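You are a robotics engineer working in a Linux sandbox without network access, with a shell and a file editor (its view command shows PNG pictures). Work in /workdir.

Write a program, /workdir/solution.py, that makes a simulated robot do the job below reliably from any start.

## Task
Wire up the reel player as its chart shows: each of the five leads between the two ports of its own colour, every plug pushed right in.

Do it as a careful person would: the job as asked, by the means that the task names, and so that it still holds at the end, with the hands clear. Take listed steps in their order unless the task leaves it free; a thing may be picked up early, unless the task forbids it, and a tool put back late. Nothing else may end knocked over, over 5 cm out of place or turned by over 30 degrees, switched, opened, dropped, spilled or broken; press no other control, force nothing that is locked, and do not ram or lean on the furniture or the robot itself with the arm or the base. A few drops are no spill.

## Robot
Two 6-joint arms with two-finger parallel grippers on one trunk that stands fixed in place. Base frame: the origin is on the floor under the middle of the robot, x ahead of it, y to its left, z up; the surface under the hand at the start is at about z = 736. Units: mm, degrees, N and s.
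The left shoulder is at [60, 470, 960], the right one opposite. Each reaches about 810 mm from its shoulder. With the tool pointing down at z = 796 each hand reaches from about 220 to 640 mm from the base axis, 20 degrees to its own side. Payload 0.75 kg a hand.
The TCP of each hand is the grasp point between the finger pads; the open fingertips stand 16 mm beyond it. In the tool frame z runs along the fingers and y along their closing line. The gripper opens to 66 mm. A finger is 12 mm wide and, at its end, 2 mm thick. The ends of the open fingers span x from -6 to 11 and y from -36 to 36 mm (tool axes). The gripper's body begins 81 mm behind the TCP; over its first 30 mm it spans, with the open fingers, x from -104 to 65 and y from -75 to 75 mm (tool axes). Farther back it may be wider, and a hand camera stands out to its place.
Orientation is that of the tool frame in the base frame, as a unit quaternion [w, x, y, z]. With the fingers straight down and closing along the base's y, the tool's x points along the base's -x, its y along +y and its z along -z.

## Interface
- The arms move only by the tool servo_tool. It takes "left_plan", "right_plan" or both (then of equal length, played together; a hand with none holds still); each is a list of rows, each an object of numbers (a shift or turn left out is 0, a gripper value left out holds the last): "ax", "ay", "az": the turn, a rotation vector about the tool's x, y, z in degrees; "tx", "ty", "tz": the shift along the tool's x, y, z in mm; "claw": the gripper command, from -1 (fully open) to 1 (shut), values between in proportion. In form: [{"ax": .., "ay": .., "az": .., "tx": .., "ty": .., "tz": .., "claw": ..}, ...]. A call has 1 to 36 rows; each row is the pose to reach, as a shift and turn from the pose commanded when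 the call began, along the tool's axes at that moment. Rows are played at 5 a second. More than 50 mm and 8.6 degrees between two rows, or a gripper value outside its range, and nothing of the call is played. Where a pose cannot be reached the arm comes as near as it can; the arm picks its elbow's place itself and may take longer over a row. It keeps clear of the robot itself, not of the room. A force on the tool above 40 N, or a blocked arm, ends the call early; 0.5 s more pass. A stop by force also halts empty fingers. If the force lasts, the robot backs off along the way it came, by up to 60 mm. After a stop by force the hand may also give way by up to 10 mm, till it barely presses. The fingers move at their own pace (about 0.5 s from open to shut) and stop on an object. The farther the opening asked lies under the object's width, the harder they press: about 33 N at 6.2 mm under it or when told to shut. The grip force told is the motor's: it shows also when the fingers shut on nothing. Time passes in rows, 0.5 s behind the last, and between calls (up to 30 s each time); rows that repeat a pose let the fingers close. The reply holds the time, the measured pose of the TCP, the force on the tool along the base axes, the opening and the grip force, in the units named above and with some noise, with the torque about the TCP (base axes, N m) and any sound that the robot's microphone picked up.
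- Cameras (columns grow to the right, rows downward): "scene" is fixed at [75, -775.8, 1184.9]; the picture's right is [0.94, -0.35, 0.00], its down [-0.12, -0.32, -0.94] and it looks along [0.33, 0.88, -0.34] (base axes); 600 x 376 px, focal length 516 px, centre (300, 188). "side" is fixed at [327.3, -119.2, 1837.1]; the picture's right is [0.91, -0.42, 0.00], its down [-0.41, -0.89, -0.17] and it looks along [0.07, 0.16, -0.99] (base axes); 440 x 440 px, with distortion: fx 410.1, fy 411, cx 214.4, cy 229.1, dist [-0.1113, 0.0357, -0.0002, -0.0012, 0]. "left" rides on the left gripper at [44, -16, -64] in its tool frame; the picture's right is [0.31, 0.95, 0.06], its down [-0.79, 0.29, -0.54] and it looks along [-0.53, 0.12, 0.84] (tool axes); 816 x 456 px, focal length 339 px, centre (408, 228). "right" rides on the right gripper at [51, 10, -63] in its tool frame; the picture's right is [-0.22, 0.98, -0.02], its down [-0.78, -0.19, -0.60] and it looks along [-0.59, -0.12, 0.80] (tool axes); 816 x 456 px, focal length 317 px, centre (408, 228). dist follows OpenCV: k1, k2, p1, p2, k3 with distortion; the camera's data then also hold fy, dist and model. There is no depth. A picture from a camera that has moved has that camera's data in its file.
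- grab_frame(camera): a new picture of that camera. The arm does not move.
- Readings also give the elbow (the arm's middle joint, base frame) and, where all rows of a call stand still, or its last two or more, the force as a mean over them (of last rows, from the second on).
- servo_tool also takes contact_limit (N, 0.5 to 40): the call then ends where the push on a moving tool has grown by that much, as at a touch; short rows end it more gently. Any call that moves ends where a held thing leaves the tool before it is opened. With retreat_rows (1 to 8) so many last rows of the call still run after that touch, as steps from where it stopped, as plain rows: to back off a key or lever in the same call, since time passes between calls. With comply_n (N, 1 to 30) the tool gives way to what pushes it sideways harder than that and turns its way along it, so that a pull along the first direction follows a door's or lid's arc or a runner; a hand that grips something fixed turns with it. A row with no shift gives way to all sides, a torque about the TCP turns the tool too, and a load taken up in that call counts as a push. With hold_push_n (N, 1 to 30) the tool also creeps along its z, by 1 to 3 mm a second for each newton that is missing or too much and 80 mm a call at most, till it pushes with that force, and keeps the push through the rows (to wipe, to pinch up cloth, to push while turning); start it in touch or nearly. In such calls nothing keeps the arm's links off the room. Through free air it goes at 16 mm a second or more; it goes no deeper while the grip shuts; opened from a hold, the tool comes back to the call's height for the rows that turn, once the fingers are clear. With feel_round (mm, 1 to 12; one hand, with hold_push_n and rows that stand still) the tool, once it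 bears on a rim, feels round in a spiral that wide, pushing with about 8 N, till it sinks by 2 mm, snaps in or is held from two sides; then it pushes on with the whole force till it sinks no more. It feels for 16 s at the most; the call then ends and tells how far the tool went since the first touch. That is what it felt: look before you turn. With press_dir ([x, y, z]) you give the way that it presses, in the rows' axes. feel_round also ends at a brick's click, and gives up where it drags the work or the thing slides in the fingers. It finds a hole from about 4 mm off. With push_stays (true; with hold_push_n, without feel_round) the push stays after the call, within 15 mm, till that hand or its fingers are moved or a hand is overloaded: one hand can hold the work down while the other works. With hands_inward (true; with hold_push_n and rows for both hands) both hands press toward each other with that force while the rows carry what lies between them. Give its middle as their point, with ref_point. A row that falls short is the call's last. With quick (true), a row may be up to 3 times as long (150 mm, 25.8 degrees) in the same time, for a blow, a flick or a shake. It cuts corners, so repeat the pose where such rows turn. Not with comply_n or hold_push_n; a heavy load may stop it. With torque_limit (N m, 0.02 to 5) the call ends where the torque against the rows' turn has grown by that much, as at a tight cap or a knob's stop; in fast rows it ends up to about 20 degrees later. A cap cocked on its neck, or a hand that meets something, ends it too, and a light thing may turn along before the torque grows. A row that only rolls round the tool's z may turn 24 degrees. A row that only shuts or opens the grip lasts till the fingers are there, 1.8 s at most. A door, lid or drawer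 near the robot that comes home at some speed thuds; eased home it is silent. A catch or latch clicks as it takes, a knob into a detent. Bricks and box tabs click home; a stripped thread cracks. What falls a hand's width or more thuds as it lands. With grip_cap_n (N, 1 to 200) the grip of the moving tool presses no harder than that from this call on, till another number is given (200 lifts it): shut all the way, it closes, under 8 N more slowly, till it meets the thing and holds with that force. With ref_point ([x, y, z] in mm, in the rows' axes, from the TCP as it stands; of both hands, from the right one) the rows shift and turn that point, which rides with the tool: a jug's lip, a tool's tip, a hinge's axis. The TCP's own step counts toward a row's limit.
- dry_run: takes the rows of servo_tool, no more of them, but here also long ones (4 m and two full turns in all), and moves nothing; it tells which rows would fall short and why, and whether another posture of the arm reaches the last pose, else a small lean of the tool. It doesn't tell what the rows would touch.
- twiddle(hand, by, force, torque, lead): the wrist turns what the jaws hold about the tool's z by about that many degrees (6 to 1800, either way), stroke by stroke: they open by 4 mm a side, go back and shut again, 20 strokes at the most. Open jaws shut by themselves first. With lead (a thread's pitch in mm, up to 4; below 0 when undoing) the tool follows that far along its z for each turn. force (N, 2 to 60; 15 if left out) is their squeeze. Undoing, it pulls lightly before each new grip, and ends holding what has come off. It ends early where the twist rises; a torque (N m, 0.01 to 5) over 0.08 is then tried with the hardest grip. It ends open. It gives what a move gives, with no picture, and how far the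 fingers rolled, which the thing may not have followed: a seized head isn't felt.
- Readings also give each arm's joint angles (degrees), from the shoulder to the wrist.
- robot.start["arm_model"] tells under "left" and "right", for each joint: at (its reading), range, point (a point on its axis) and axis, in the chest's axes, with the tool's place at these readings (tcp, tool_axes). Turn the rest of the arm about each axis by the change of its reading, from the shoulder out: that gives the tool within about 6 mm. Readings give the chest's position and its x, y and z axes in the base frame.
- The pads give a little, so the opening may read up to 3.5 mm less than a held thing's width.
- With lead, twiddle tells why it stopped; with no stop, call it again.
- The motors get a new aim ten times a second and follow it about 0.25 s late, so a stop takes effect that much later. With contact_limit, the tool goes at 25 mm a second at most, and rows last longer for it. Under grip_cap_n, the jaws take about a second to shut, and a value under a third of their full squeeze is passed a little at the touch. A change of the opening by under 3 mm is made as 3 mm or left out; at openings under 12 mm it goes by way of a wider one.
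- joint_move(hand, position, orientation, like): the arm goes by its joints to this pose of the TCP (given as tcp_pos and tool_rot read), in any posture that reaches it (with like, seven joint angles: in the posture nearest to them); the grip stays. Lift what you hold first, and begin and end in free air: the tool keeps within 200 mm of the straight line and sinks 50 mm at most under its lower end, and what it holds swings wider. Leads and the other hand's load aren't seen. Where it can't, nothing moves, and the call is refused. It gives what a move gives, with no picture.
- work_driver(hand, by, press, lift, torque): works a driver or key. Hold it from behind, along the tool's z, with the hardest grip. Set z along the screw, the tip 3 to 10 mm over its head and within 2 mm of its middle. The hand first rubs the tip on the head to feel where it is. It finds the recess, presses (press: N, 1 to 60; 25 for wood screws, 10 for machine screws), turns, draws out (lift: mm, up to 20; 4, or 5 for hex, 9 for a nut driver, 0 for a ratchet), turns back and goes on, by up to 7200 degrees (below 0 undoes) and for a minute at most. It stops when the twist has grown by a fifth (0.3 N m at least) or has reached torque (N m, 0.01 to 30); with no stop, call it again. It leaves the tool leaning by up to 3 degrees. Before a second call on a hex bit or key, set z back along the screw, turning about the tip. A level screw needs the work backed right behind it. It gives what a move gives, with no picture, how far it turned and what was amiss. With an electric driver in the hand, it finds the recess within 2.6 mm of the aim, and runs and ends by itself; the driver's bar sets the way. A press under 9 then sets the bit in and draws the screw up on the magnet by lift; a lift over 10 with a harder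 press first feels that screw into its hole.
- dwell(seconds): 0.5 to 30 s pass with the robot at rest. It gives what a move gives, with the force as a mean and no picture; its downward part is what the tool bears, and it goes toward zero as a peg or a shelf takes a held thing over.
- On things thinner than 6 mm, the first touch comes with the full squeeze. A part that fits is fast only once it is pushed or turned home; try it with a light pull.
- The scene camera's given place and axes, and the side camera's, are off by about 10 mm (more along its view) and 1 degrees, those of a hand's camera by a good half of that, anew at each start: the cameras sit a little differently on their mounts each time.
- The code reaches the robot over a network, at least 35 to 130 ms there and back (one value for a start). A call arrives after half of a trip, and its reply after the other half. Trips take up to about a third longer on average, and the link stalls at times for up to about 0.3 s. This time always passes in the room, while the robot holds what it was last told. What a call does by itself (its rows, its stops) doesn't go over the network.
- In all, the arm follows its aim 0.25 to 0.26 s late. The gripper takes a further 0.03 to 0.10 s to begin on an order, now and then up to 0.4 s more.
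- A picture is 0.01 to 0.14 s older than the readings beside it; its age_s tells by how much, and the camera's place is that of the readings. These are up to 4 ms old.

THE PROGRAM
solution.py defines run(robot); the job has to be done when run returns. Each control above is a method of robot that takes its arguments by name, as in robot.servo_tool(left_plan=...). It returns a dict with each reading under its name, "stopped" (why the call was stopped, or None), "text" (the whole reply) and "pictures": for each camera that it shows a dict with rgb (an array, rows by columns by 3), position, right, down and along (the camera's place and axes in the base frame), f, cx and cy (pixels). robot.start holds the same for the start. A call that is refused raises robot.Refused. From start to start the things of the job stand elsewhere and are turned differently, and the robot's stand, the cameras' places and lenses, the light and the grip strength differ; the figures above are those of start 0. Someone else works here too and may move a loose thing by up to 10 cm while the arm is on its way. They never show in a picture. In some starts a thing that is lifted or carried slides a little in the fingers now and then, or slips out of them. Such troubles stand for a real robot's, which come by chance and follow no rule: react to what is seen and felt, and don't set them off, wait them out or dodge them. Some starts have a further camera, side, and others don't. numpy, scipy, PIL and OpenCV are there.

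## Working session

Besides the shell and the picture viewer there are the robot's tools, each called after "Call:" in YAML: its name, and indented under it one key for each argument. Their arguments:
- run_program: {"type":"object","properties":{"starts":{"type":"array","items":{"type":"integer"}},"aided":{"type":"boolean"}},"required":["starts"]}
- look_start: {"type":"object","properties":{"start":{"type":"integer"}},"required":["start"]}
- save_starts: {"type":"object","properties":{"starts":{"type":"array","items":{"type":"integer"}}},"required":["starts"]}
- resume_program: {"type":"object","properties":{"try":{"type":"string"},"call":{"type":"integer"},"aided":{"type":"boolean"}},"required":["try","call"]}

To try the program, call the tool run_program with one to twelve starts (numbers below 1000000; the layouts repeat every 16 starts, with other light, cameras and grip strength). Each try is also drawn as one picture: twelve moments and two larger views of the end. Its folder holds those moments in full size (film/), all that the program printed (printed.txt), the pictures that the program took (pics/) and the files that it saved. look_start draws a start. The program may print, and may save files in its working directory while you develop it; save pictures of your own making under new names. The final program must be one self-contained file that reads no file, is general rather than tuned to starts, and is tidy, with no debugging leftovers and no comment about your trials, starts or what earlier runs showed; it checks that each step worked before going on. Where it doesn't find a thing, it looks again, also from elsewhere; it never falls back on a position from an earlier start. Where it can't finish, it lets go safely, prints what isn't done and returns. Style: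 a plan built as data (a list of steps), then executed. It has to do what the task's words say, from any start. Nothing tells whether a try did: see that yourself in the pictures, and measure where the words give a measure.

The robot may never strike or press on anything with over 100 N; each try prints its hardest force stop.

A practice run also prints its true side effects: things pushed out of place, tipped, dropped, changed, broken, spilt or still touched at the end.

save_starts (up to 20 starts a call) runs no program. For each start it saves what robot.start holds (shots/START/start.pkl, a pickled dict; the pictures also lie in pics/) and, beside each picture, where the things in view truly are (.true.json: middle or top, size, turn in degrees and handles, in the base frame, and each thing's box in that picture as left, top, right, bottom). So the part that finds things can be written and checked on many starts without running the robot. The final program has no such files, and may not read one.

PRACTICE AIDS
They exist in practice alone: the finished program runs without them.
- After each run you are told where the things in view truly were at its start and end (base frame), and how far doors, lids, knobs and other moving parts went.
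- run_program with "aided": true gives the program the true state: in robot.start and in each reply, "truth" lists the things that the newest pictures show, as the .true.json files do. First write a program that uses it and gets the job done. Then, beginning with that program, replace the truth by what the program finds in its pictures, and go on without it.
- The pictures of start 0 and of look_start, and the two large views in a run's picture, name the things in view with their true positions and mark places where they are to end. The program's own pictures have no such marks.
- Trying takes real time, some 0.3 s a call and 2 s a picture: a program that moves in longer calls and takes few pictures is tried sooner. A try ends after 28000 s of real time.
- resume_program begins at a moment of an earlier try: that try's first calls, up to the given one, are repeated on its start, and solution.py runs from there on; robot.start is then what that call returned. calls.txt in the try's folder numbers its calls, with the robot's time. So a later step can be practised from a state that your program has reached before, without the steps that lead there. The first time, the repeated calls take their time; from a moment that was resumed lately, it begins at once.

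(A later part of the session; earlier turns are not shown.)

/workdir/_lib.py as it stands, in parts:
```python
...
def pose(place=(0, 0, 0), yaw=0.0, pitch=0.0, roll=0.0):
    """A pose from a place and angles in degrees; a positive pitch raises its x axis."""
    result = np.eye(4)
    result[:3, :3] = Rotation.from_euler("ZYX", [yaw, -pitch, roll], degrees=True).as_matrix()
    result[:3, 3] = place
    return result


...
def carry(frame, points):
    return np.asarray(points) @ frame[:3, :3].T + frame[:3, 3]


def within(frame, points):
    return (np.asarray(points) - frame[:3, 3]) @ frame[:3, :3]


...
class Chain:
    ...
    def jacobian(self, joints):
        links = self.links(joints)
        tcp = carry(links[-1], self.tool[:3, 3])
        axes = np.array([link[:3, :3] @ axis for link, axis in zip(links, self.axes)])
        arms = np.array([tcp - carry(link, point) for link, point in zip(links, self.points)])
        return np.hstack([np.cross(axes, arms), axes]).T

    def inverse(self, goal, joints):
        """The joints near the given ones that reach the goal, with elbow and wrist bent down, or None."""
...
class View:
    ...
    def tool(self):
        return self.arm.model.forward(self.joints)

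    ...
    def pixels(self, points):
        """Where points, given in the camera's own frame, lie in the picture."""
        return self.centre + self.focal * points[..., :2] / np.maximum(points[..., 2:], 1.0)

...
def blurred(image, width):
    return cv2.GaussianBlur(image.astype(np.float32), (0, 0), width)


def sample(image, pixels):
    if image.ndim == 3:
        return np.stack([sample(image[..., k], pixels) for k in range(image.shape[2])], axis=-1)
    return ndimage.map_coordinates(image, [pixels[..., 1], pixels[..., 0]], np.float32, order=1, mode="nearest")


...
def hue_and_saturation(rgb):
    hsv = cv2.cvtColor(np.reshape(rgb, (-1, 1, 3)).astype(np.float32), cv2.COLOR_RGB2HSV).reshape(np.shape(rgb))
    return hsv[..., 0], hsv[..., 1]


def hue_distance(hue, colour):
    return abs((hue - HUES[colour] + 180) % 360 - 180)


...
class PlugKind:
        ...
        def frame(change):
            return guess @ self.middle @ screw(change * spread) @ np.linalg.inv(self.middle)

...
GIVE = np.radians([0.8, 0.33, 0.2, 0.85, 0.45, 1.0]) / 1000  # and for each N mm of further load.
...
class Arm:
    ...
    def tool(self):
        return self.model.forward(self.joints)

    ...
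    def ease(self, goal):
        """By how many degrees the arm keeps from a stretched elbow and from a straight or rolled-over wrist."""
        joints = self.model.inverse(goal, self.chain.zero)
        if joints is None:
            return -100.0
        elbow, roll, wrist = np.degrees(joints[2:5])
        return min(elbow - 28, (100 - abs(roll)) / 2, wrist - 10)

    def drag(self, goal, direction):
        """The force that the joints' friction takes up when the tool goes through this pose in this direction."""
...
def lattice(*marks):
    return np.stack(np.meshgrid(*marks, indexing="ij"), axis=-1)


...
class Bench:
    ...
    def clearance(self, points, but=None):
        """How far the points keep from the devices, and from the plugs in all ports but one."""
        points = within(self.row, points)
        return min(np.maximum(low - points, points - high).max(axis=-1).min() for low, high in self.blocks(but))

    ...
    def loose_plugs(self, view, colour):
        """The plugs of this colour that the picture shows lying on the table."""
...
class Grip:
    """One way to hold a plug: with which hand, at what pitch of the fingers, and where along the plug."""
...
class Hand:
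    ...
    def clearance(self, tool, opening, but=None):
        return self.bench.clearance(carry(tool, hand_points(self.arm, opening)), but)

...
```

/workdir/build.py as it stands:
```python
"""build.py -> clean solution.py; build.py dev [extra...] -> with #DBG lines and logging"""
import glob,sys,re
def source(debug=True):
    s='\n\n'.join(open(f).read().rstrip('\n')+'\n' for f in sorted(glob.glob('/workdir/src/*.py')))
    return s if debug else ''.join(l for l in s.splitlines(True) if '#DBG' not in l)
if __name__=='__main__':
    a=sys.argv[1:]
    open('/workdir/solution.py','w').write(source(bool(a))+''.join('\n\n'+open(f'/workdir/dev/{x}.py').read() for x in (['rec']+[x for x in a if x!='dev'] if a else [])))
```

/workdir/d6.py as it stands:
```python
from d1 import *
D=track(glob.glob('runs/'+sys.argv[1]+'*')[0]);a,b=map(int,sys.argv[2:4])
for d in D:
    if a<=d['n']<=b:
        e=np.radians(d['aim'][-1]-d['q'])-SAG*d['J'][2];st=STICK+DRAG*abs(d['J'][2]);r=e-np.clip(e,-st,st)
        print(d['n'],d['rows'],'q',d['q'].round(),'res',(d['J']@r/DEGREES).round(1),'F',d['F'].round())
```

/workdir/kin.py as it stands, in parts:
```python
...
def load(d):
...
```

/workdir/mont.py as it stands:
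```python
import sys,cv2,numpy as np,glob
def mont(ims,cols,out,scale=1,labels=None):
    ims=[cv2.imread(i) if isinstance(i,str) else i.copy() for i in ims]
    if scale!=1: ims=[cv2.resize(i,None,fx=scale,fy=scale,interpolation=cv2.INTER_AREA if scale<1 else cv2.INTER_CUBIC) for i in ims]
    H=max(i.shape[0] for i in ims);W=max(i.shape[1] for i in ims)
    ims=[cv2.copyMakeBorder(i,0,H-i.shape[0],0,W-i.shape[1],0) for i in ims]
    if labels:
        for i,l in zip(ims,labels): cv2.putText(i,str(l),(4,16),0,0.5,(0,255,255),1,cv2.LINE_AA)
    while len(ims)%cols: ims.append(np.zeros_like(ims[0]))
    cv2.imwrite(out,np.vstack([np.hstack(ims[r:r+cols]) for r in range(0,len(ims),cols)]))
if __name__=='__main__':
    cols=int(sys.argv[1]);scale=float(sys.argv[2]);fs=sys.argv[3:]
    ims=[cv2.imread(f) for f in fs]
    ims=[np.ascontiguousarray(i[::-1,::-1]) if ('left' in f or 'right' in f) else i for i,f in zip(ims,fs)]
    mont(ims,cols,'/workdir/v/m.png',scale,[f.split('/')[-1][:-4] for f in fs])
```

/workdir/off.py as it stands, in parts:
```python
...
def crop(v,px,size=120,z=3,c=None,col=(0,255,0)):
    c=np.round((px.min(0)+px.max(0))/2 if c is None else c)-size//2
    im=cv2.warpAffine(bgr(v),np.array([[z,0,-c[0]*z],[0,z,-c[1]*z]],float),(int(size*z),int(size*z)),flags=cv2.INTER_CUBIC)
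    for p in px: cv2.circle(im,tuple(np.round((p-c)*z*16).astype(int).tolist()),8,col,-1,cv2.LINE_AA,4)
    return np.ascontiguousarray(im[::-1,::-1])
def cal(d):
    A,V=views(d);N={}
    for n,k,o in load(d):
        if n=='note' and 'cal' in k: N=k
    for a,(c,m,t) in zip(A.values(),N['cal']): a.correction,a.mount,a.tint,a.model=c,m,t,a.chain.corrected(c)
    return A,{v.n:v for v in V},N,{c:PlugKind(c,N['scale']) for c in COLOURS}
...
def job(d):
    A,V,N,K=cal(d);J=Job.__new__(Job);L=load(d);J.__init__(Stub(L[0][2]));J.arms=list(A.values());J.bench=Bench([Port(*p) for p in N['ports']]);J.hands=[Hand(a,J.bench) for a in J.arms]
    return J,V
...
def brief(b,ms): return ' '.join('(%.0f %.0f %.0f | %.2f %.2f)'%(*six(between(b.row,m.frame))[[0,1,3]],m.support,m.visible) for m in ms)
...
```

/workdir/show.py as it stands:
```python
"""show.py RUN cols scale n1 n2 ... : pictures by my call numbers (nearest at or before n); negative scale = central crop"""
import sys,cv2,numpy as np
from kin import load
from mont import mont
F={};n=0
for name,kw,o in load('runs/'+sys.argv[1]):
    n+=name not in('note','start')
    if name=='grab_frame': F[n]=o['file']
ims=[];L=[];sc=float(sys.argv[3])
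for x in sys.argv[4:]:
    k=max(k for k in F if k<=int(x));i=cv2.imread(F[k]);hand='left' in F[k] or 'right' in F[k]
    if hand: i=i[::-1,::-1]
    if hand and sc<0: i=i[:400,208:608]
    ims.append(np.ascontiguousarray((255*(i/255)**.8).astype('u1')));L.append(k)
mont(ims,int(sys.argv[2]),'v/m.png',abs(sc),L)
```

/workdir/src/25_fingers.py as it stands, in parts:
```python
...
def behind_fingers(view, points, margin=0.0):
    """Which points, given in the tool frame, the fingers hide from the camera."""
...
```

View /workdir/v/m.png

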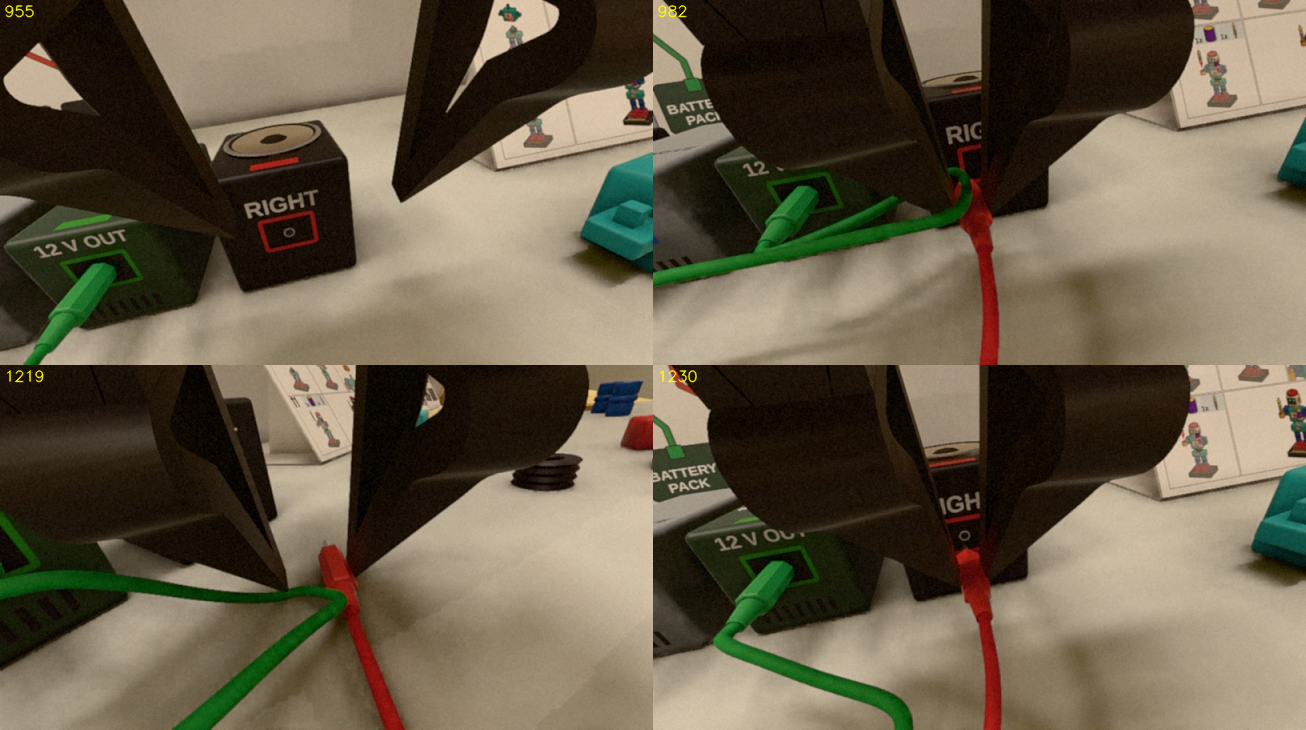

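```bash
cd /workdir && ./lg 019_start4 480 535 | grep -v " plug"; ./lg 019_start4 716 830 | grep -v " plug" ; ./lg 019_start4 998 1045 | grep -v " plug" ;./lg 019_start4 1125 1170 | grep -v " plug" ; ./lg 019_start9 696 790 | grep -v " plug"
```

```text
[480 619s]  lies [-110.8 -110.2 3.4 -13.0 -0.2 -0.8]
[480 619s]  grip left 45 -13 19
[485 625s]  astride [1.4 -0.3 1.3] [-4.0 9.0 6.0] [0.4 0.0 0.4 -0.2 0.3 0.3] 0.97
[486 627s]  shut 10.4 -1.5 [-1.0 0.0 -1.0 0.0 -0.2 -0.5]
[492 634s]  held [-1.1 0.0 -0.8 -0.1 0.1 -1.1] 0.86 0.86
[495 637s]  held [-1.3 -0.0 -0.7 -0.2 0.3 -0.9] 0.95 0.95
[497 640s]     0.0 [-0.0 1.6 -1.2] [0.0 0.0] [-7 17  3] 
[498 641s]     2.0 [1.0 1.3 -0.5] [-0.0 -0.0] [-8 13  3] 
[499 642s]     4.0 [1.9 0.4 0.2] [-0.2 0.0] [-11  15   3] 
[500 643s]     6.0 [3.4 -0.0 0.2] [-0.5 0.0] [-9  6  2] 
[501 643s]     6.0 [4.1 -0.3 0.0] [-0.5 -0.1] [-13  16   3] 
[502 644s]     9.0 [5.6 -0.2 0.4] [-0.1 -0.2] [-10   4   2] 
[503 645s]     10.0 [7.6 -0.5 0.1] [-0.5 0.0] [-16  16   3] 
[504 646s]     11.0 [7.8 -0.5 0.1] [-0.5 0.0] [-17  14   3] 
[505 646s]     14.0 [9.0 -0.5 0.3] [-0.2 0.0] [-21  15   3] 
[506 647s]     15.0 [9.1 -0.5 0.2] [-0.1 -0.1] [-16   3   2] 
[507 648s]     18.0 [9.4 -0.9 0.2] [0.0 -0.1] [-22  18   2] 
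[508 649s]  STOPPED stopped in row 1 (left hand): the force on the tool passed its limit at 40 N (the readings
[519 661s]  seated red left [-5.2 -0.6 0.1 1.3 -1.1 -1.4] 0.96 1.00
[524 667s]  astride [0.4 -1.2 -1.5] [-6.0 9.0 3.0] [0.2 0.1 -0.1 0.1 0.4 0.1] 0.88
[525 669s]  shut 10.4 -1.5 [0.1 0.0 1.9 0.0 -0.8 -1.3]
[526 670s]     5 [8.2 -0.7 -0.2] [0.0 -0.1] [  2 -22  -6] 
[527 671s]     8 [8.6 -0.9 -0.3] [0.0 0.2] [ -7 -13   5] 
[528 672s]     11 [8.4 -0.9 -0.1] [-0.1 0.2] [-16  11   3] 
[529 673s]     14 [8.5 -1.0 -0.1] [-0.1 0.2] [-17   3   4] 
[530 673s]     17 [8.6 -1.2 -0.2] [0.3 -0.0] [-17   3   3] 
[531 674s]     20 [8.5 -1.1 -0.4] [0.5 -0.1] [-12 -11  -1] 
[532 675s]     23 [8.4 -1.3 -0.5] [0.3 0.0] [-12 -12  -6] 
[533 676s]  STOPPED stopped in row 1 (left hand): the force on the tool passed its limit at 40 N (the readings
[716 869s]  seated red left [-1.8 -0.3 0.6 0.7 -0.5 29.3] 0.90 1.00
[721 881s]  spot (-17 -315 10 | 0.96 1.00) (-5 -386 9 | 0.92 1.00)
[734 896s]  lies [-17.2 -314.7 5.3 9.8 -0.4 -1.8]
[734 896s]  RELAY right 20 -13 28 [-64.0 -63.7 5.6 0.0 -0.0 0.0]
[739 912s]  astride [2.0 1.5 1.4] [-6.0 -3.0 3.0] [0.2 0.1 0.2 -0.0 1.4 -1.6] 0.86
[740 914s]  shut 10.8 -0.5 [-2.3 0.0 -1.4 0.0 0.6 -3.4]
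[755 947s]  spot (-65 -56 28 | 0.91 1.00)
[769 969s]  lies [-65.4 -55.7 4.5 27.1 -3.1 0.7]
[769 969s]  RELAY right 30 -13 25 [-104.0 -33.7 5.6 0.0 -0.0 0.0]
[774 977s]  astride [2.0 2.8 2.0] [2.0 3.0 2.0] [-0.3 0.2 0.5 -0.0 1.0 1.2] 0.73
[775 978s]  shut 10.6 -0.7 [-3.7 0.0 -2.5 0.0 -2.8 2.0]
[789 1007s]  spot (-107 -26 32 | 0.95 1.00)
[796 1015s]  port 2 [-0.4 -0.2 0.1]
[807 1027s]  lies [-106.6 -26.1 5.2 31.9 -3.3 -0.3]
[807 1027s]  grip left 30 -13 13
[812 1034s]  astride [0.5 0.2 -0.7] [-11.0 17.0 5.0] [0.2 0.0 -0.5 0.0 0.3 1.4] 0.95
[813 1035s]  shut 10.8 -0.5 [-0.1 0.0 -0.4 0.0 -3.1 1.3]
[819 1044s]  held [-0.3 0.0 0.3 0.1 -2.1 0.7] 0.82 0.82
[822 1048s]  held [-0.4 0.0 0.3 0.2 -2.6 -0.5] 0.85 0.85
[824 1050s]     0.0 [-6.1 -4.5 -1.8] [-0.7 -0.3] [-8 14  3] 
[828 1054s]  held [-0.5 0.0 0.3 0.2 -2.7 -0.2] 0.83 0.81
[830 1057s]     0.0 [-6.0 -3.9 -2.0] [-0.6 -0.1] [-9 13  3] 
[998 1265s]  seated red right [-0.2 -0.1 -0.3 -0.8 -0.4 -1.6] 0.85 1.00
[1002 1270s]  spot (-69 -296 -58 | 0.85 1.00)
[1009 1279s]  port 2 [-0.5 -0.1 0.2]
[1020 1292s]  lies [-69.1 -296.1 4.9 -58.1 -0.9 1.5]
[1020 1292s]  grip right 35 -13 20
[1025 1298s]  astride [0.1 -0.3 0.7] [-6.0 -5.0 4.0] [0.3 -0.2 0.5 0.2 1.6 1.8] 0.73
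[1026 1300s]  shut 10.6 -0.7 [0.1 0.0 -0.2 -0.0 0.5 3.4]
[1032 1312s]  held [-0.9 -0.1 -0.1 -0.1 0.7 2.1] 0.77 0.77
[1035 1315s]  held [-1.0 -0.0 -0.1 -0.2 0.4 2.8] 0.77 0.78
[1037 1318s]     0.0 [0.1 -26.3 -7.6] [-3.3 -1.5] [-23 -14   5] 
[1038 1321s]     0.0 [-0.1 -29.5 -8.0] [-0.6 -0.0] [11  6 -6] 
[1041 1324s]  held [-1.3 0.0 0.0 -0.3 0.8 3.5] 0.77 0.77
[1043 1327s]     0.0 [0.1 -26.4 -8.9] [-3.3 -1.6] [-25 -13   6] 
[1044 1330s]     0.0 [0.1 -29.1 -9.9] [-0.7 -0.4] [10  5 -6] 
[1127 1454s]  held [-1.9 0.0 -0.1 -0.1 0.1 7.9] 0.92 0.92
[1129 1456s]     0.0 [-1.1 1.1 -0.1] [-0.2 -0.0] [-11  -6   3] 
[1130 1458s]     2.0 [-0.1 0.2 0.4] [-0.4 -0.0] [-4 -2  1] 
[1131 1458s]     4.0 [1.6 0.2 0.4] [-0.2 0.1] [-7 -1  2] 
[1132 1459s]     6.0 [1.9 0.2 0.4] [-0.0 0.1] [-16  -5   0] 
[1133 1460s]     8.0 [2.5 0.2 0.3] [0.1 -0.1] [-20  -6   2] 
[1134 1461s]     8.0 [2.8 0.3 0.3] [0.1 -0.1] [-20  -8   2] 
[1135 1462s]     11.0 [3.6 0.2 0.9] [-0.1 -0.1] [-16  -3   0] 
[1136 1462s]     12.0 [4.0 0.3 0.9] [-0.0 0.0] [-25  -6   4] 
[1137 1463s]     15.0 [4.4 0.2 0.5] [-0.0 -0.1] [-24  -4   3] 
[1138 1464s]     18.0 [4.6 0.3 0.6] [0.2 -0.1] [-28  -5   2] 
[1139 1465s]     21.0 [4.8 0.3 0.5] [-0.0 -0.1] [-31  -5   1] 
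[1140 1466s]     24.0 [4.9 0.3 0.6] [-0.0 -0.0] [-29  -3   1] 
[1141 1466s]     27.0 [4.9 0.3 0.6] [-0.0 -0.0] [-29  -3   0] 
[1142 1467s]  STOPPED stopped in row 1 (right hand): the force on the tool passed its limit at 40 N (the reading
[1153 1479s]  seated green right [-3.6 -0.2 0.0 -0.1 -2.0 6.3] 0.84 1.00
[1158 1485s]  astride [0.0 0.6 0.4] [-9.0 -7.0 4.0] [-0.7 0.3 0.4 -0.1 -0.7 1.0] 0.88
[1159 1486s]  shut 10.6 -0.7 [-0.9 0.0 -0.4 0.0 -2.7 7.2]
[1160 1488s]     5 [4.8 0.3 0.0] [-0.5 -0.8] [ 1  4 -3] 
[1161 1489s]     8 [4.9 0.3 -0.3] [-0.3 -0.4] [-12   0   2] 
[1162 1490s]     11 [5.0 0.3 -0.3] [-0.3 -0.4] [-22  -4   5] 
[1163 1490s]     14 [5.5 0.4 -0.3] [-0.1 -0.3] [-29  -7   5] 
[1164 1491s]     17 [5.7 0.4 -0.3] [0.0 -0.3] [-29  -6   3] 
[1165 1492s]     20 [7.9 0.3 0.7] [0.1 0.1] [-26  -4   1] click
[1166 1493s]     19 [8.6 0.0 0.4] [0.2 -0.1] [-31  -5   1] click
[1167 1494s]     19 [8.9 0.1 0.3] [-0.0 -0.3] [-34  -8   3] click
[1168 1495s]     19 [9.1 0.0 0.2] [-0.5 -0.0] [-30  -4   5] click
[1168 1495s]  PRESS green right 35 push 19 [0.2 0.0 0.2] True
[1169 1496s]     0.0 [9.0 -0.1 0.3] [-0.3 0.1] [-3  0  6] click
[696 855s]  seated yellow left [-0.6 -0.0 0.5 -0.2 0.5 -0.4] 0.88 1.00
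[701 862s]  spot (-63 -371 -44 | 0.80 1.00)
[704 866s]  spot (-63 -371 -44 | 0.80 1.00)
[707 869s]  spot (-62 -372 -44 | 0.87 1.00)
[710 873s]  spot (-62 -371 -45 | 0.97 1.00)
[713 880s]  spot (-62 -371 -45 | 0.97 1.00)
[716 884s]  spot (-62 -371 -45 | 0.97 1.00) (-90 -305 -6 | 0.74 1.00)
[729 898s]  lies [-90.2 -304.9 5.9 -6.1 0.1 1.1]
[729 898s]  RELAY right 10 -13 19 [-84.0 -108.1 5.9 0.0 -0.0 0.0]
[734 908s]  astride [0.2 0.6 -0.0] [2.0 0.0 5.0] [-0.8 -1.8 1.0 -0.9 0.7 11.6] 0.59
[735 910s]  shut 11.3 -0.5 [-0.2 0.0 0.5 0.0 0.1 0.8]
[748 930s]  spot (-70 -275 -51 | 0.87 1.00) (-155 -287 -84 | 0.80 1.00)
[755 939s]  port 2 [-0.6 0.5 0.3]
[766 952s]  lies [-69.8 -274.0 5.2 -50.4 -1.9 16.9]
[766 952s]  grip right 35 -13 25
[771 958s]  astride [-0.3 0.2 0.1] [-7.0 -5.0 8.0] [-0.9 1.1 -0.2 0.4 1.6 -2.4] 0.75
[772 960s]  shut 11.5 -0.3 [-0.5 0.0 -0.3 0.0 -0.2 14.5]
[776 968s]  STOPPED stopped in row 23 (right hand): the force on the tool passed its limit at 44 N (the readin
[778 969s] SETBACK stopped in row 23 (right hand): the force on the tool passed its limit at 44 N (the readings are from after the stop); the commanded pose is now the me
[782 979s]  STOPPED stopped in row 11 (right hand): the force on the tool passed its limit at 40 N (the readin
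```

```bash
cd /workdir && python3 show.py 019_start4 3 .55 721 755 789 812 822 1002 1025 1035 881; cp v/m.png v/a.png; python3 show.py 019_start9 3 .55 701 734 748 771 791 100; OPENBLAS_NUM_THREADS=1 python3 d6.py 019_start9 735 745;OPENBLAS_NUM_THREADS=1 python3 d6.py 019_start9 772 787; python3 - <<'EOF'
from kin import load
for r,ns in(('019_start0',(939,940)),('019_start9',(775,776,781,782))):
  n=0
  for name,kw,o in load('runs/'+r):
    n+=name not in('note','start')
    if n in ns and name!='note': print(n,len(kw['right_plan']),o['right_tcp_pos'],o['right_joint angles'],o['right_ft_force'],o['right_width'])
EOF
```

```text
735 4 q [ 28.  28. 115. -14.  28.  42.] res [ 0.2 -0.1  0.1 -0.1 -0.1 -0.2] F [2. 3. 5.]
736 2 q [ 28.  27. 116. -14.  29.  42.] res [-1.9 -0.6 -0.3 -0.2  0.6 -0. ] F [ 9.  5. -7.]
737 1 q [ 28.  26. 116. -14.  30.  42.] res [-0.1 -0.1 -0.  -0.   0.  -0. ] F [ 8.  4. -8.]
738 4 q [ 28.  19. 115. -11.  38.  39.] res [-0.5  2.1  4.   0.2 -0.3 -0.1] F [  4.   0. -11.]
739 22 q [ 46.  37.  83. -13.  55.  53.] res [-14.1  20.3   2.1   0.5  -0.4   2.7] F [ -8. -17.  -0.]
740 7 q [ 48.  43.  83. -14.  48.  55.] res [-7.1  7.2 -1.4  0.4  0.   1.1] F [ 2. -2.  5.]
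741 4 q [ 48.  43.  84. -13.  47.  54.] res [-5.7  7.  -1.7  0.3 -0.1  0.8] F [-5. -9. 10.]
742 2 q [ 48.  43.  84. -14.  47.  55.] res [-0.2  0.1 -0.  -0.   0.1  0.2] F [-0. -0.  2.]
743 4 q [ 48.  43.  84. -14.  47.  55.] res [-0.6  0.4 -0.1  0.1  0.2  0. ] F [1. 0. 2.]
744 5 q [ 48.  40.  85. -13.  50.  54.] res [-0.5 -0.8 -0.1 -0.2  0.1 -0.1] F [10. 10. -6.]
745 6 q [ 48.  32.  82. -12.  60.  52.] res [-0.4  3.9  2.8  0.3 -0.2  0.2] F [ 0. -2. -7.]
772 4 q [ 45.  40. 101. -50.  52. 129.] res [-0.  -0.  -0.   0.  -0.  -0.1] F [-3. -1.  5.]
773 2 q [ 45.  39. 101. -50.  52. 128.] res [ 0.1 -0.4  1.3 -0.2  0.1  0.1] F [ 8.  8. -8.]
774 1 q [ 45.  38. 102. -50.  52. 128.] res [-0.5 -0.8  1.9 -0.3  0.1 -0.1] F [ 8.  6. -8.]
775 4 q [ 45.  31. 102. -46.  57. 122.] res [ 0.8  0.4  2.4  0.1 -0.2 -0.1] F [-2. -1. -8.]
779 3 q [ 50.  44.  78. -42.  55.  88.] res [-0.   1.2  2.7  0.2 -0.2  0.1] F [ 2.  0. -7.]
780 8 q [ 54.  38.  88. -44.  54.  94.] res [-2.2  0.7  0.9  0.1 -0.  -0. ] F [ 9. 11. -6.]
781 1 q [ 54.  37.  88. -43.  55.  93.] res [ 0.6  0.8  2.6  0.2 -0.1  0.1] F [ 0. -1. -7.]
785 2 q [ 50.  44.  80. -44.  53.  88.] res [0. 0. 0. 0. 0. 0.] F [ 4.  5. -1.]
786 4 q [ 50.  44.  80. -44.  53.  88.] res [-0.  -0.2  0.  -0.1  0.   0. ] F [ 2.  2. -1.]
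787 5 q [ 51.  41.  80. -42.  55.  86.] res [-0.7  0.8  0.2 -0.   0.   0.2] F [11. 11. -6.]
939 1 [492.9, -265.1, 816.9] [27.9, 25.3, 0.0, 108.4, -15.6, 23.5, 33.7] [1.7, 0.7, -8.3] 9.9
940 17 [435.4, -245.2, 826.6] [35.2, 18.1, 0.0, 119.6, -29.7, 19.3, 55.2] [6.6, 4.7, -5.4] 9.9
775 4 [445.4, -254.0, 824.5] [45.2, 30.8, 0.0, 102.0, -46.1, 57.4, 121.6] [-1.7, -0.9, -7.6] 11.5
776 28 [494.1, -124.6, 807.8] [49.8, 44.7, 0.0, 77.6, -42.6, 53.7, 88.3] [3.2, 6.1, 2.7] 11.5
781 1 [446.1, -134.1, 824.6] [53.6, 37.4, 0.0, 88.0, -43.3, 54.7, 93.3] [0.4, -0.6, -6.8] 11.5
782 14 [488.0, -124.6, 807.6] [50.5, 43.9, 0.0, 79.5, -43.8, 52.9, 87.6] [5.7, 2.9, -1.6] 11.5
```

View /workdir/v/a.png

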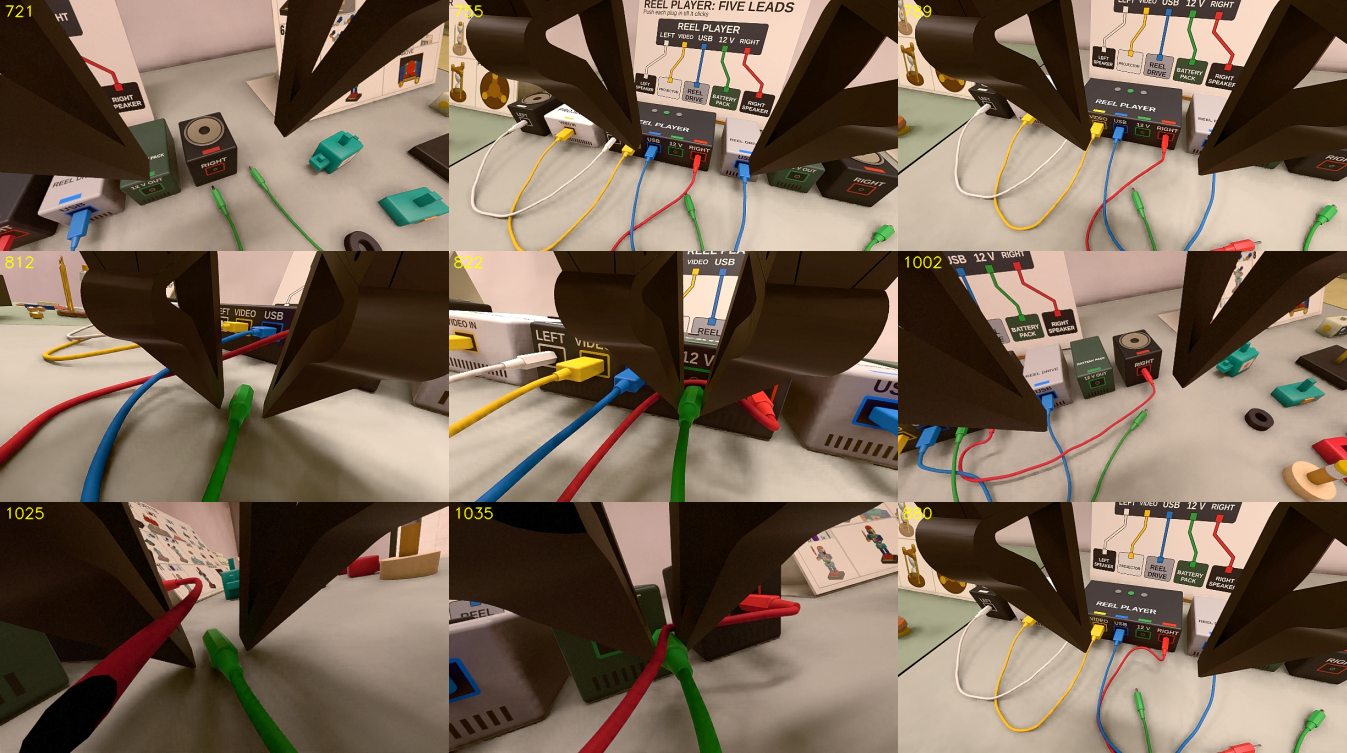

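View /workdir/v/m.png

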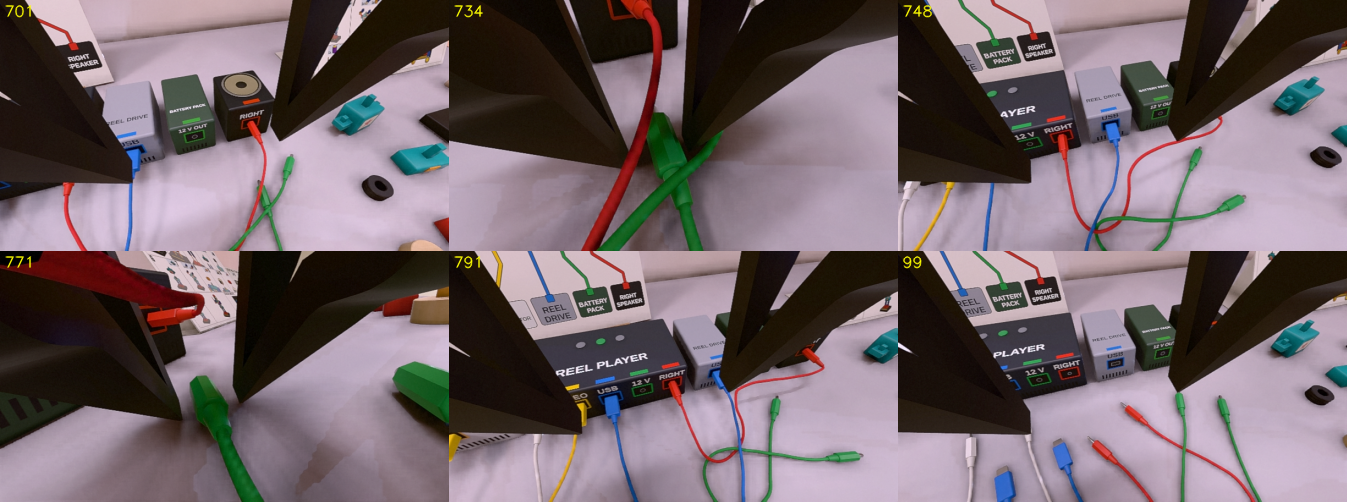

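```bash
cd /workdir && cat > d5.py <<'EOF'
from off import *
J,V=job('runs/019_start4')
for i in (5,6,8):
  p=J.bench.ports[i]
  for q in J.bench.ports: q.taken=q is not p
  for h in J.hands:
   for roll in (0,15,30,45):
    out=[]
    for pitch in range(15,56,10):
        g=Grip(h,J.bench.kinds[p.colour],pitch,-13);T=p.frame@pose(roll=-h.arm.side*roll)@g.tool(np.eye(4));q=h.arm.model.inverse(T,h.arm.chain.zero)
        if q is None: out.append('         -         ');continue
        Jc=h.arm.model.jacobian(q);Ji=np.linalg.inv(Jc);K=Ji.T@np.diag(1/GIVE)@Ji
        noise=np.linalg.norm(K[:2]*[.65,.65,.65,.003,.003,.003])
        out.append('%3.0f/%3.0f/%3.0f/%3.0f/%3.0f'%(h.arm.drag(T,p.frame[:3,0]),noise,h.arm.ease(T),h.clearance(T,g.opening),Jc[:3,0]@p.frame[:3,0]))
    if '/' in ''.join(out): print(i,h.arm.name[0],'%2d'%roll,' | '.join(out))
EOF
OPENBLAS_NUM_THREADS=1 python3 d5.py
cat > d7.py <<'EOF'
from off import *
def helds(d):
    A,V,N,K=cal(d);n=0
    for name,kw,o in load(d):
        n+=name not in('note','start')
        if name=='note' and 'held' in kw: yield n,V[n],K[kw['held'][0]],kw['held'][1]
def covered(view,kind,held):
    points=carry(held,lattice(np.linspace(3-kind.length,-3,14),np.linspace(-.25,.25,4)*kind.width,[.45*kind.height]).reshape(-1,3))
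    seen=~behind_fingers(view,points);px=view.pixels(within(view.arm.mount,points[seen]))
    rgb=sample(blurred(view.rgb,1),px)/view.arm.tint
    hue,sat=hue_and_saturation(rgb)
    ok=(sat<.4) if kind.colour=='white' else (hue_distance(hue,kind.colour)<24)&(sat>.42)
    return 1-ok.mean(),px
if __name__=='__main__':
  ims=[];L=[]
  for d in sorted(glob.glob('runs/'+sys.argv[1]+'*')):
    last=-99;out=[]
    for n,v,k,H in helds(d):
        if n-last>15:
            c,px=covered(v,k,H);out.append('%d%s:%.2f'%(n,k.colour[0],c));ims.append(crop(v,px[:0],110,1,c=px.mean(0)));L.append('%d %.2f'%(n,c))
        last=n
    print(d,*out)
  mont(ims,12,'v/m.png',1,L)
EOF
OPENBLAS_NUM_THREADS=1 python3 d7.py 019; grep -n -A12 "def behind_fingers" src/25_fingers.py
```

```text
5 l  0  25/ 57/ 12/  6/-484 |  17/ 29/ 25/  8/-484 |  13/ 20/ 32/  9/-484 |  10/ 17/ 24/  9/-484 |   9/ 15/ 17/ 10/-484
5 l 15  16/ 18/ 36/  6/-481 |  13/ 14/ 28/  6/-481 |  11/ 13/ 25/  7/-481 |  10/ 13/ 19/  6/-481 |   8/ 12/ 11/  6/-481
5 l 30  14/ 12/ 16/  1/-478 |  13/ 16/  6/  2/-478 |  12/ 27/  7/  1/-478 |   9/ 14/  5/  2/-478 |   8/ 10/  1/  2/-479
5 l 45  14/ 26/  8/-15/-475 |  15/ 74/-20/ -7/-475 |  11/ 19/-24/ -3/-475 |   9/ 11/-15/ -3/-476 |   8/  8/-10/ -2/-476
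5 r 15          -          |          -          |          -          |  38/ 56/ 11/  6/-429 |  29/ 39/ 18/  6/-429
5 r 30          -          |          -          |  34/ 37/ 17/  3/-426 |  28/ 40/  7/  2/-426 |  24/ 41/  7/  2/-426
5 r 45          -          |  38/ 44/ 16/ -7/-423 |  29/ 60/  4/ -3/-423 |  26/541/-29/ -3/-423 |  22/ 33/-16/ -2/-424
6 l  0          -          |          -          |  22/ 65/ 10/  9/-528 |  15/ 38/ 19/  9/-528 |  12/ 29/ 20/  9/-528
6 l 15  23/ 41/ 18/  6/-525 |  17/ 25/ 27/  7/-525 |  13/ 20/ 32/  8/-525 |  11/ 18/ 23/  6/-525 |  10/ 17/ 15/  6/-525
6 l 30  16/ 17/ 22/  2/-522 |  14/ 15/ 12/  2/-522 |  12/ 20/ 12/  2/-522 |  10/ 16/ 12/  2/-522 |   9/ 13/  7/  2/-523
6 l 45  15/ 28/  7/-15/-519 |  24/923/ -6/ -8/-519 |  11/ 43/-12/ -3/-519 |  10/ 15/ -7/ -3/-520 |          -         
6 r  0          -          |          -          |          -          |  34/ 48/ 13/  9/-387 |  25/ 29/ 17/  9/-387
6 r 15          -          |          -          |  33/ 37/ 18/  9/-384 |  25/ 26/ 18/  9/-384 |  21/ 26/ 11/ 10/-384
6 r 30          -          |  35/ 36/ 18/  8/-381 |  25/ 21/ 10/  9/-381 |  26/ 82/  0/  9/-381 |  21/ 34/ -4/ 10/-382
6 r 45  45/ 57/ 11/-15/-378 |  29/ 27/ 20/ -8/-378 |  25/ 55/  5/  1/-378 |  23/ 50/-31/  8/-379 |  18/ 16/-27/ 10/-379
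8 r  0  36/ 40/ 17/  6/-218 |  24/ 19/ 35/  8/-218 |  20/ 14/ 20/  9/-218 |  18/ 20/ 12/  9/-218 |  16/ 16/ -4/ 10/-218
8 r 15  29/ 25/ 28/  6/-215 |  22/ 15/ 25/  8/-215 |  19/ 14/  8/  9/-215 |  24/192/ -3/  9/-215 |  16/ 17/-20/ 10/-216
8 r 30  26/ 19/ 33/  6/-212 |  22/ 14/ 22/  8/-212 |  20/ 28/  7/  9/-212 |  19/ 42/-19/  9/-212 |          -         
8 r 45  25/ 17/ 22/ -8/-210 |  20/ 13/ 14/ -2/-209 |  18/ 14/  2/  5/-209 |  17/ 12/-17/  9/-210 |  15/  7/-32/ 10/-211
runs/019_start0 129r:0.00 191b:0.00 262b:0.00 321w:0.02 382y:0.00 443y:0.00 505w:0.52 569g:0.38 630g:0.00 888r:0.52 979r:0.50 1072r:0.43 1227r:0.00
runs/019_start2 131w:0.00 192r:0.00 251b:0.00 343y:0.00 404y:0.00 460w:0.52 551w:0.00 612r:0.00 671b:0.00 730g:0.12 821g:0.00
runs/019_start4 130b:0.00 191w:0.00 254w:0.50 313y:0.00 371y:0.00 432b:0.00 492r:0.00 819g:0.52 910g:0.45 969r:0.00 1032g:0.84 1124g:0.41
runs/019_start9 129r:0.00 187r:0.00 250b:0.00 313w:0.23 378w:0.02 440b:0.00 501y:0.00 561y:0.20 669y:0.00 849g:0.12 909g:0.00
15:def behind_fingers(view, points, margin=0.0):
16-    """Which points, given in the tool frame, the fingers hide from the camera."""
17-    hidden = np.zeros(points.shape[:-1], bool)
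18-    for side in (1, -1):
19-        eye, far = ((place * [1, side, 1] - [0, view.opening / 2, 0]) @ FINGER_FACES[:, :3].T
20-                    + FINGER_FACES[:, 3] - margin for place in (view.arm.mount[:3, 3], points))
21-        crossing = eye / (eye - far + 1e-9)
22-        hidden |= np.where(far < eye, crossing, 0).max(axis=-1) < np.where(far >= eye, crossing, 1).min(axis=-1)
23-    return hidden
24-
25-
26-def finger_outlines(view, mount):
27-    points, normals = [], []
```

View /workdir/v/m.png

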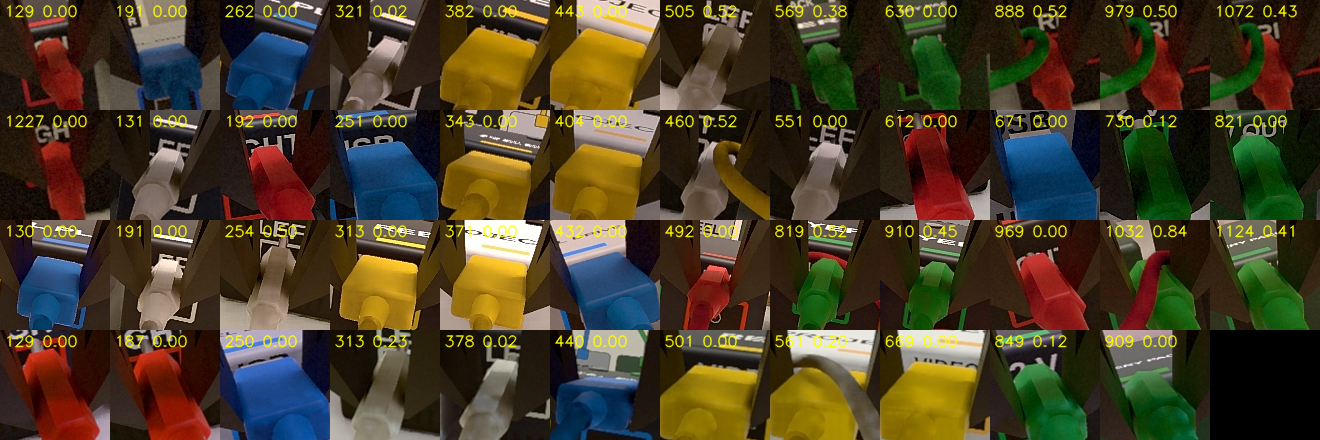

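```bash
cd /workdir && sed -n 1,32p src/30_ports.py; cat > d8.py <<'EOF'
from off import *
for r,c,a,b,tk in(('019_start0','red',660,706,[0,1,2,3,4,5,6,7,8]),('019_start9','green',698,717,[0,1,2,3,4,6,7,9])):
    J,V=job('runs/'+r)
    for i in tk: J.bench.ports[i].taken=True
    t=time.time()
    for n in V:
        if a<=n<=b: print(n,brief(J.bench,J.bench.loose_plugs(V[n],c)),end='; ')
    print(time.time()-t)
EOF
OPENBLAS_NUM_THREADS=1 python3 d8.py
```

```text
# ---------------------------------------------------------------- ports

COLOURS = ("white", "yellow", "blue", "green", "red")
HUES = {"red": 0, "yellow": 48, "green": 135, "blue": 215}
WINDOW = np.array([25.0, 17.1])  # the dark panel inside a port's coloured frame
WINDOW_CORNERS = np.array([(-1, 1), (1, 1), (1, -1), (-1, -1)]) / 2
PORT_PITCH, PORT_HEIGHT = 44.0, 38.5  # all sizes are nominal; the pitch of the ports on the player tells their scale


def hue_and_saturation(rgb):
    hsv = cv2.cvtColor(np.reshape(rgb, (-1, 1, 3)).astype(np.float32), cv2.COLOR_RGB2HSV).reshape(np.shape(rgb))
    return hsv[..., 0], hsv[..., 1]


def hue_distance(hue, colour):
    return abs((hue - HUES[colour] + 180) % 360 - 180)


def name_colour(rgb):
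    hue, saturation = hue_and_saturation(rgb)
    return "white" if saturation < 0.33 else min(HUES, key=lambda colour: hue_distance(hue, colour))


def colour_cast(views):
    """A camera's tint, taken from the grey table that fills the part of its pictures before the fingers."""
    tint = np.median(np.vstack([view.rgb[:140:4, ::4].reshape(-1, 3) for view in views]), axis=0)
    return (tint / tint.mean()).astype(np.float32)


def window_corners(frame, size):
    return carry(frame, np.insert(WINDOW_CORNERS * size, 0, 0, axis=1))

660 ; 664 ; 667 ; 670 ; 673 ; 676 ; 679 ; 682 ; 686 ; 690 ; 693 ; 696 ; 699 ; 702 ; 705 ; 4.185705661773682
701 (-63 -371 -44 | 0.80 1.00); 704 (-63 -372 -45 | 0.79 1.00); 707 (-62 -372 -44 | 0.87 1.00); 710 (-62 -371 -45 | 0.97 1.00); 713 (-62 -371 -43 | 0.71 1.00); 716 (-62 -372 -45 | 0.78 1.00) (-90 -305 -6 | 0.74 1.00); 2.3130946159362793
```

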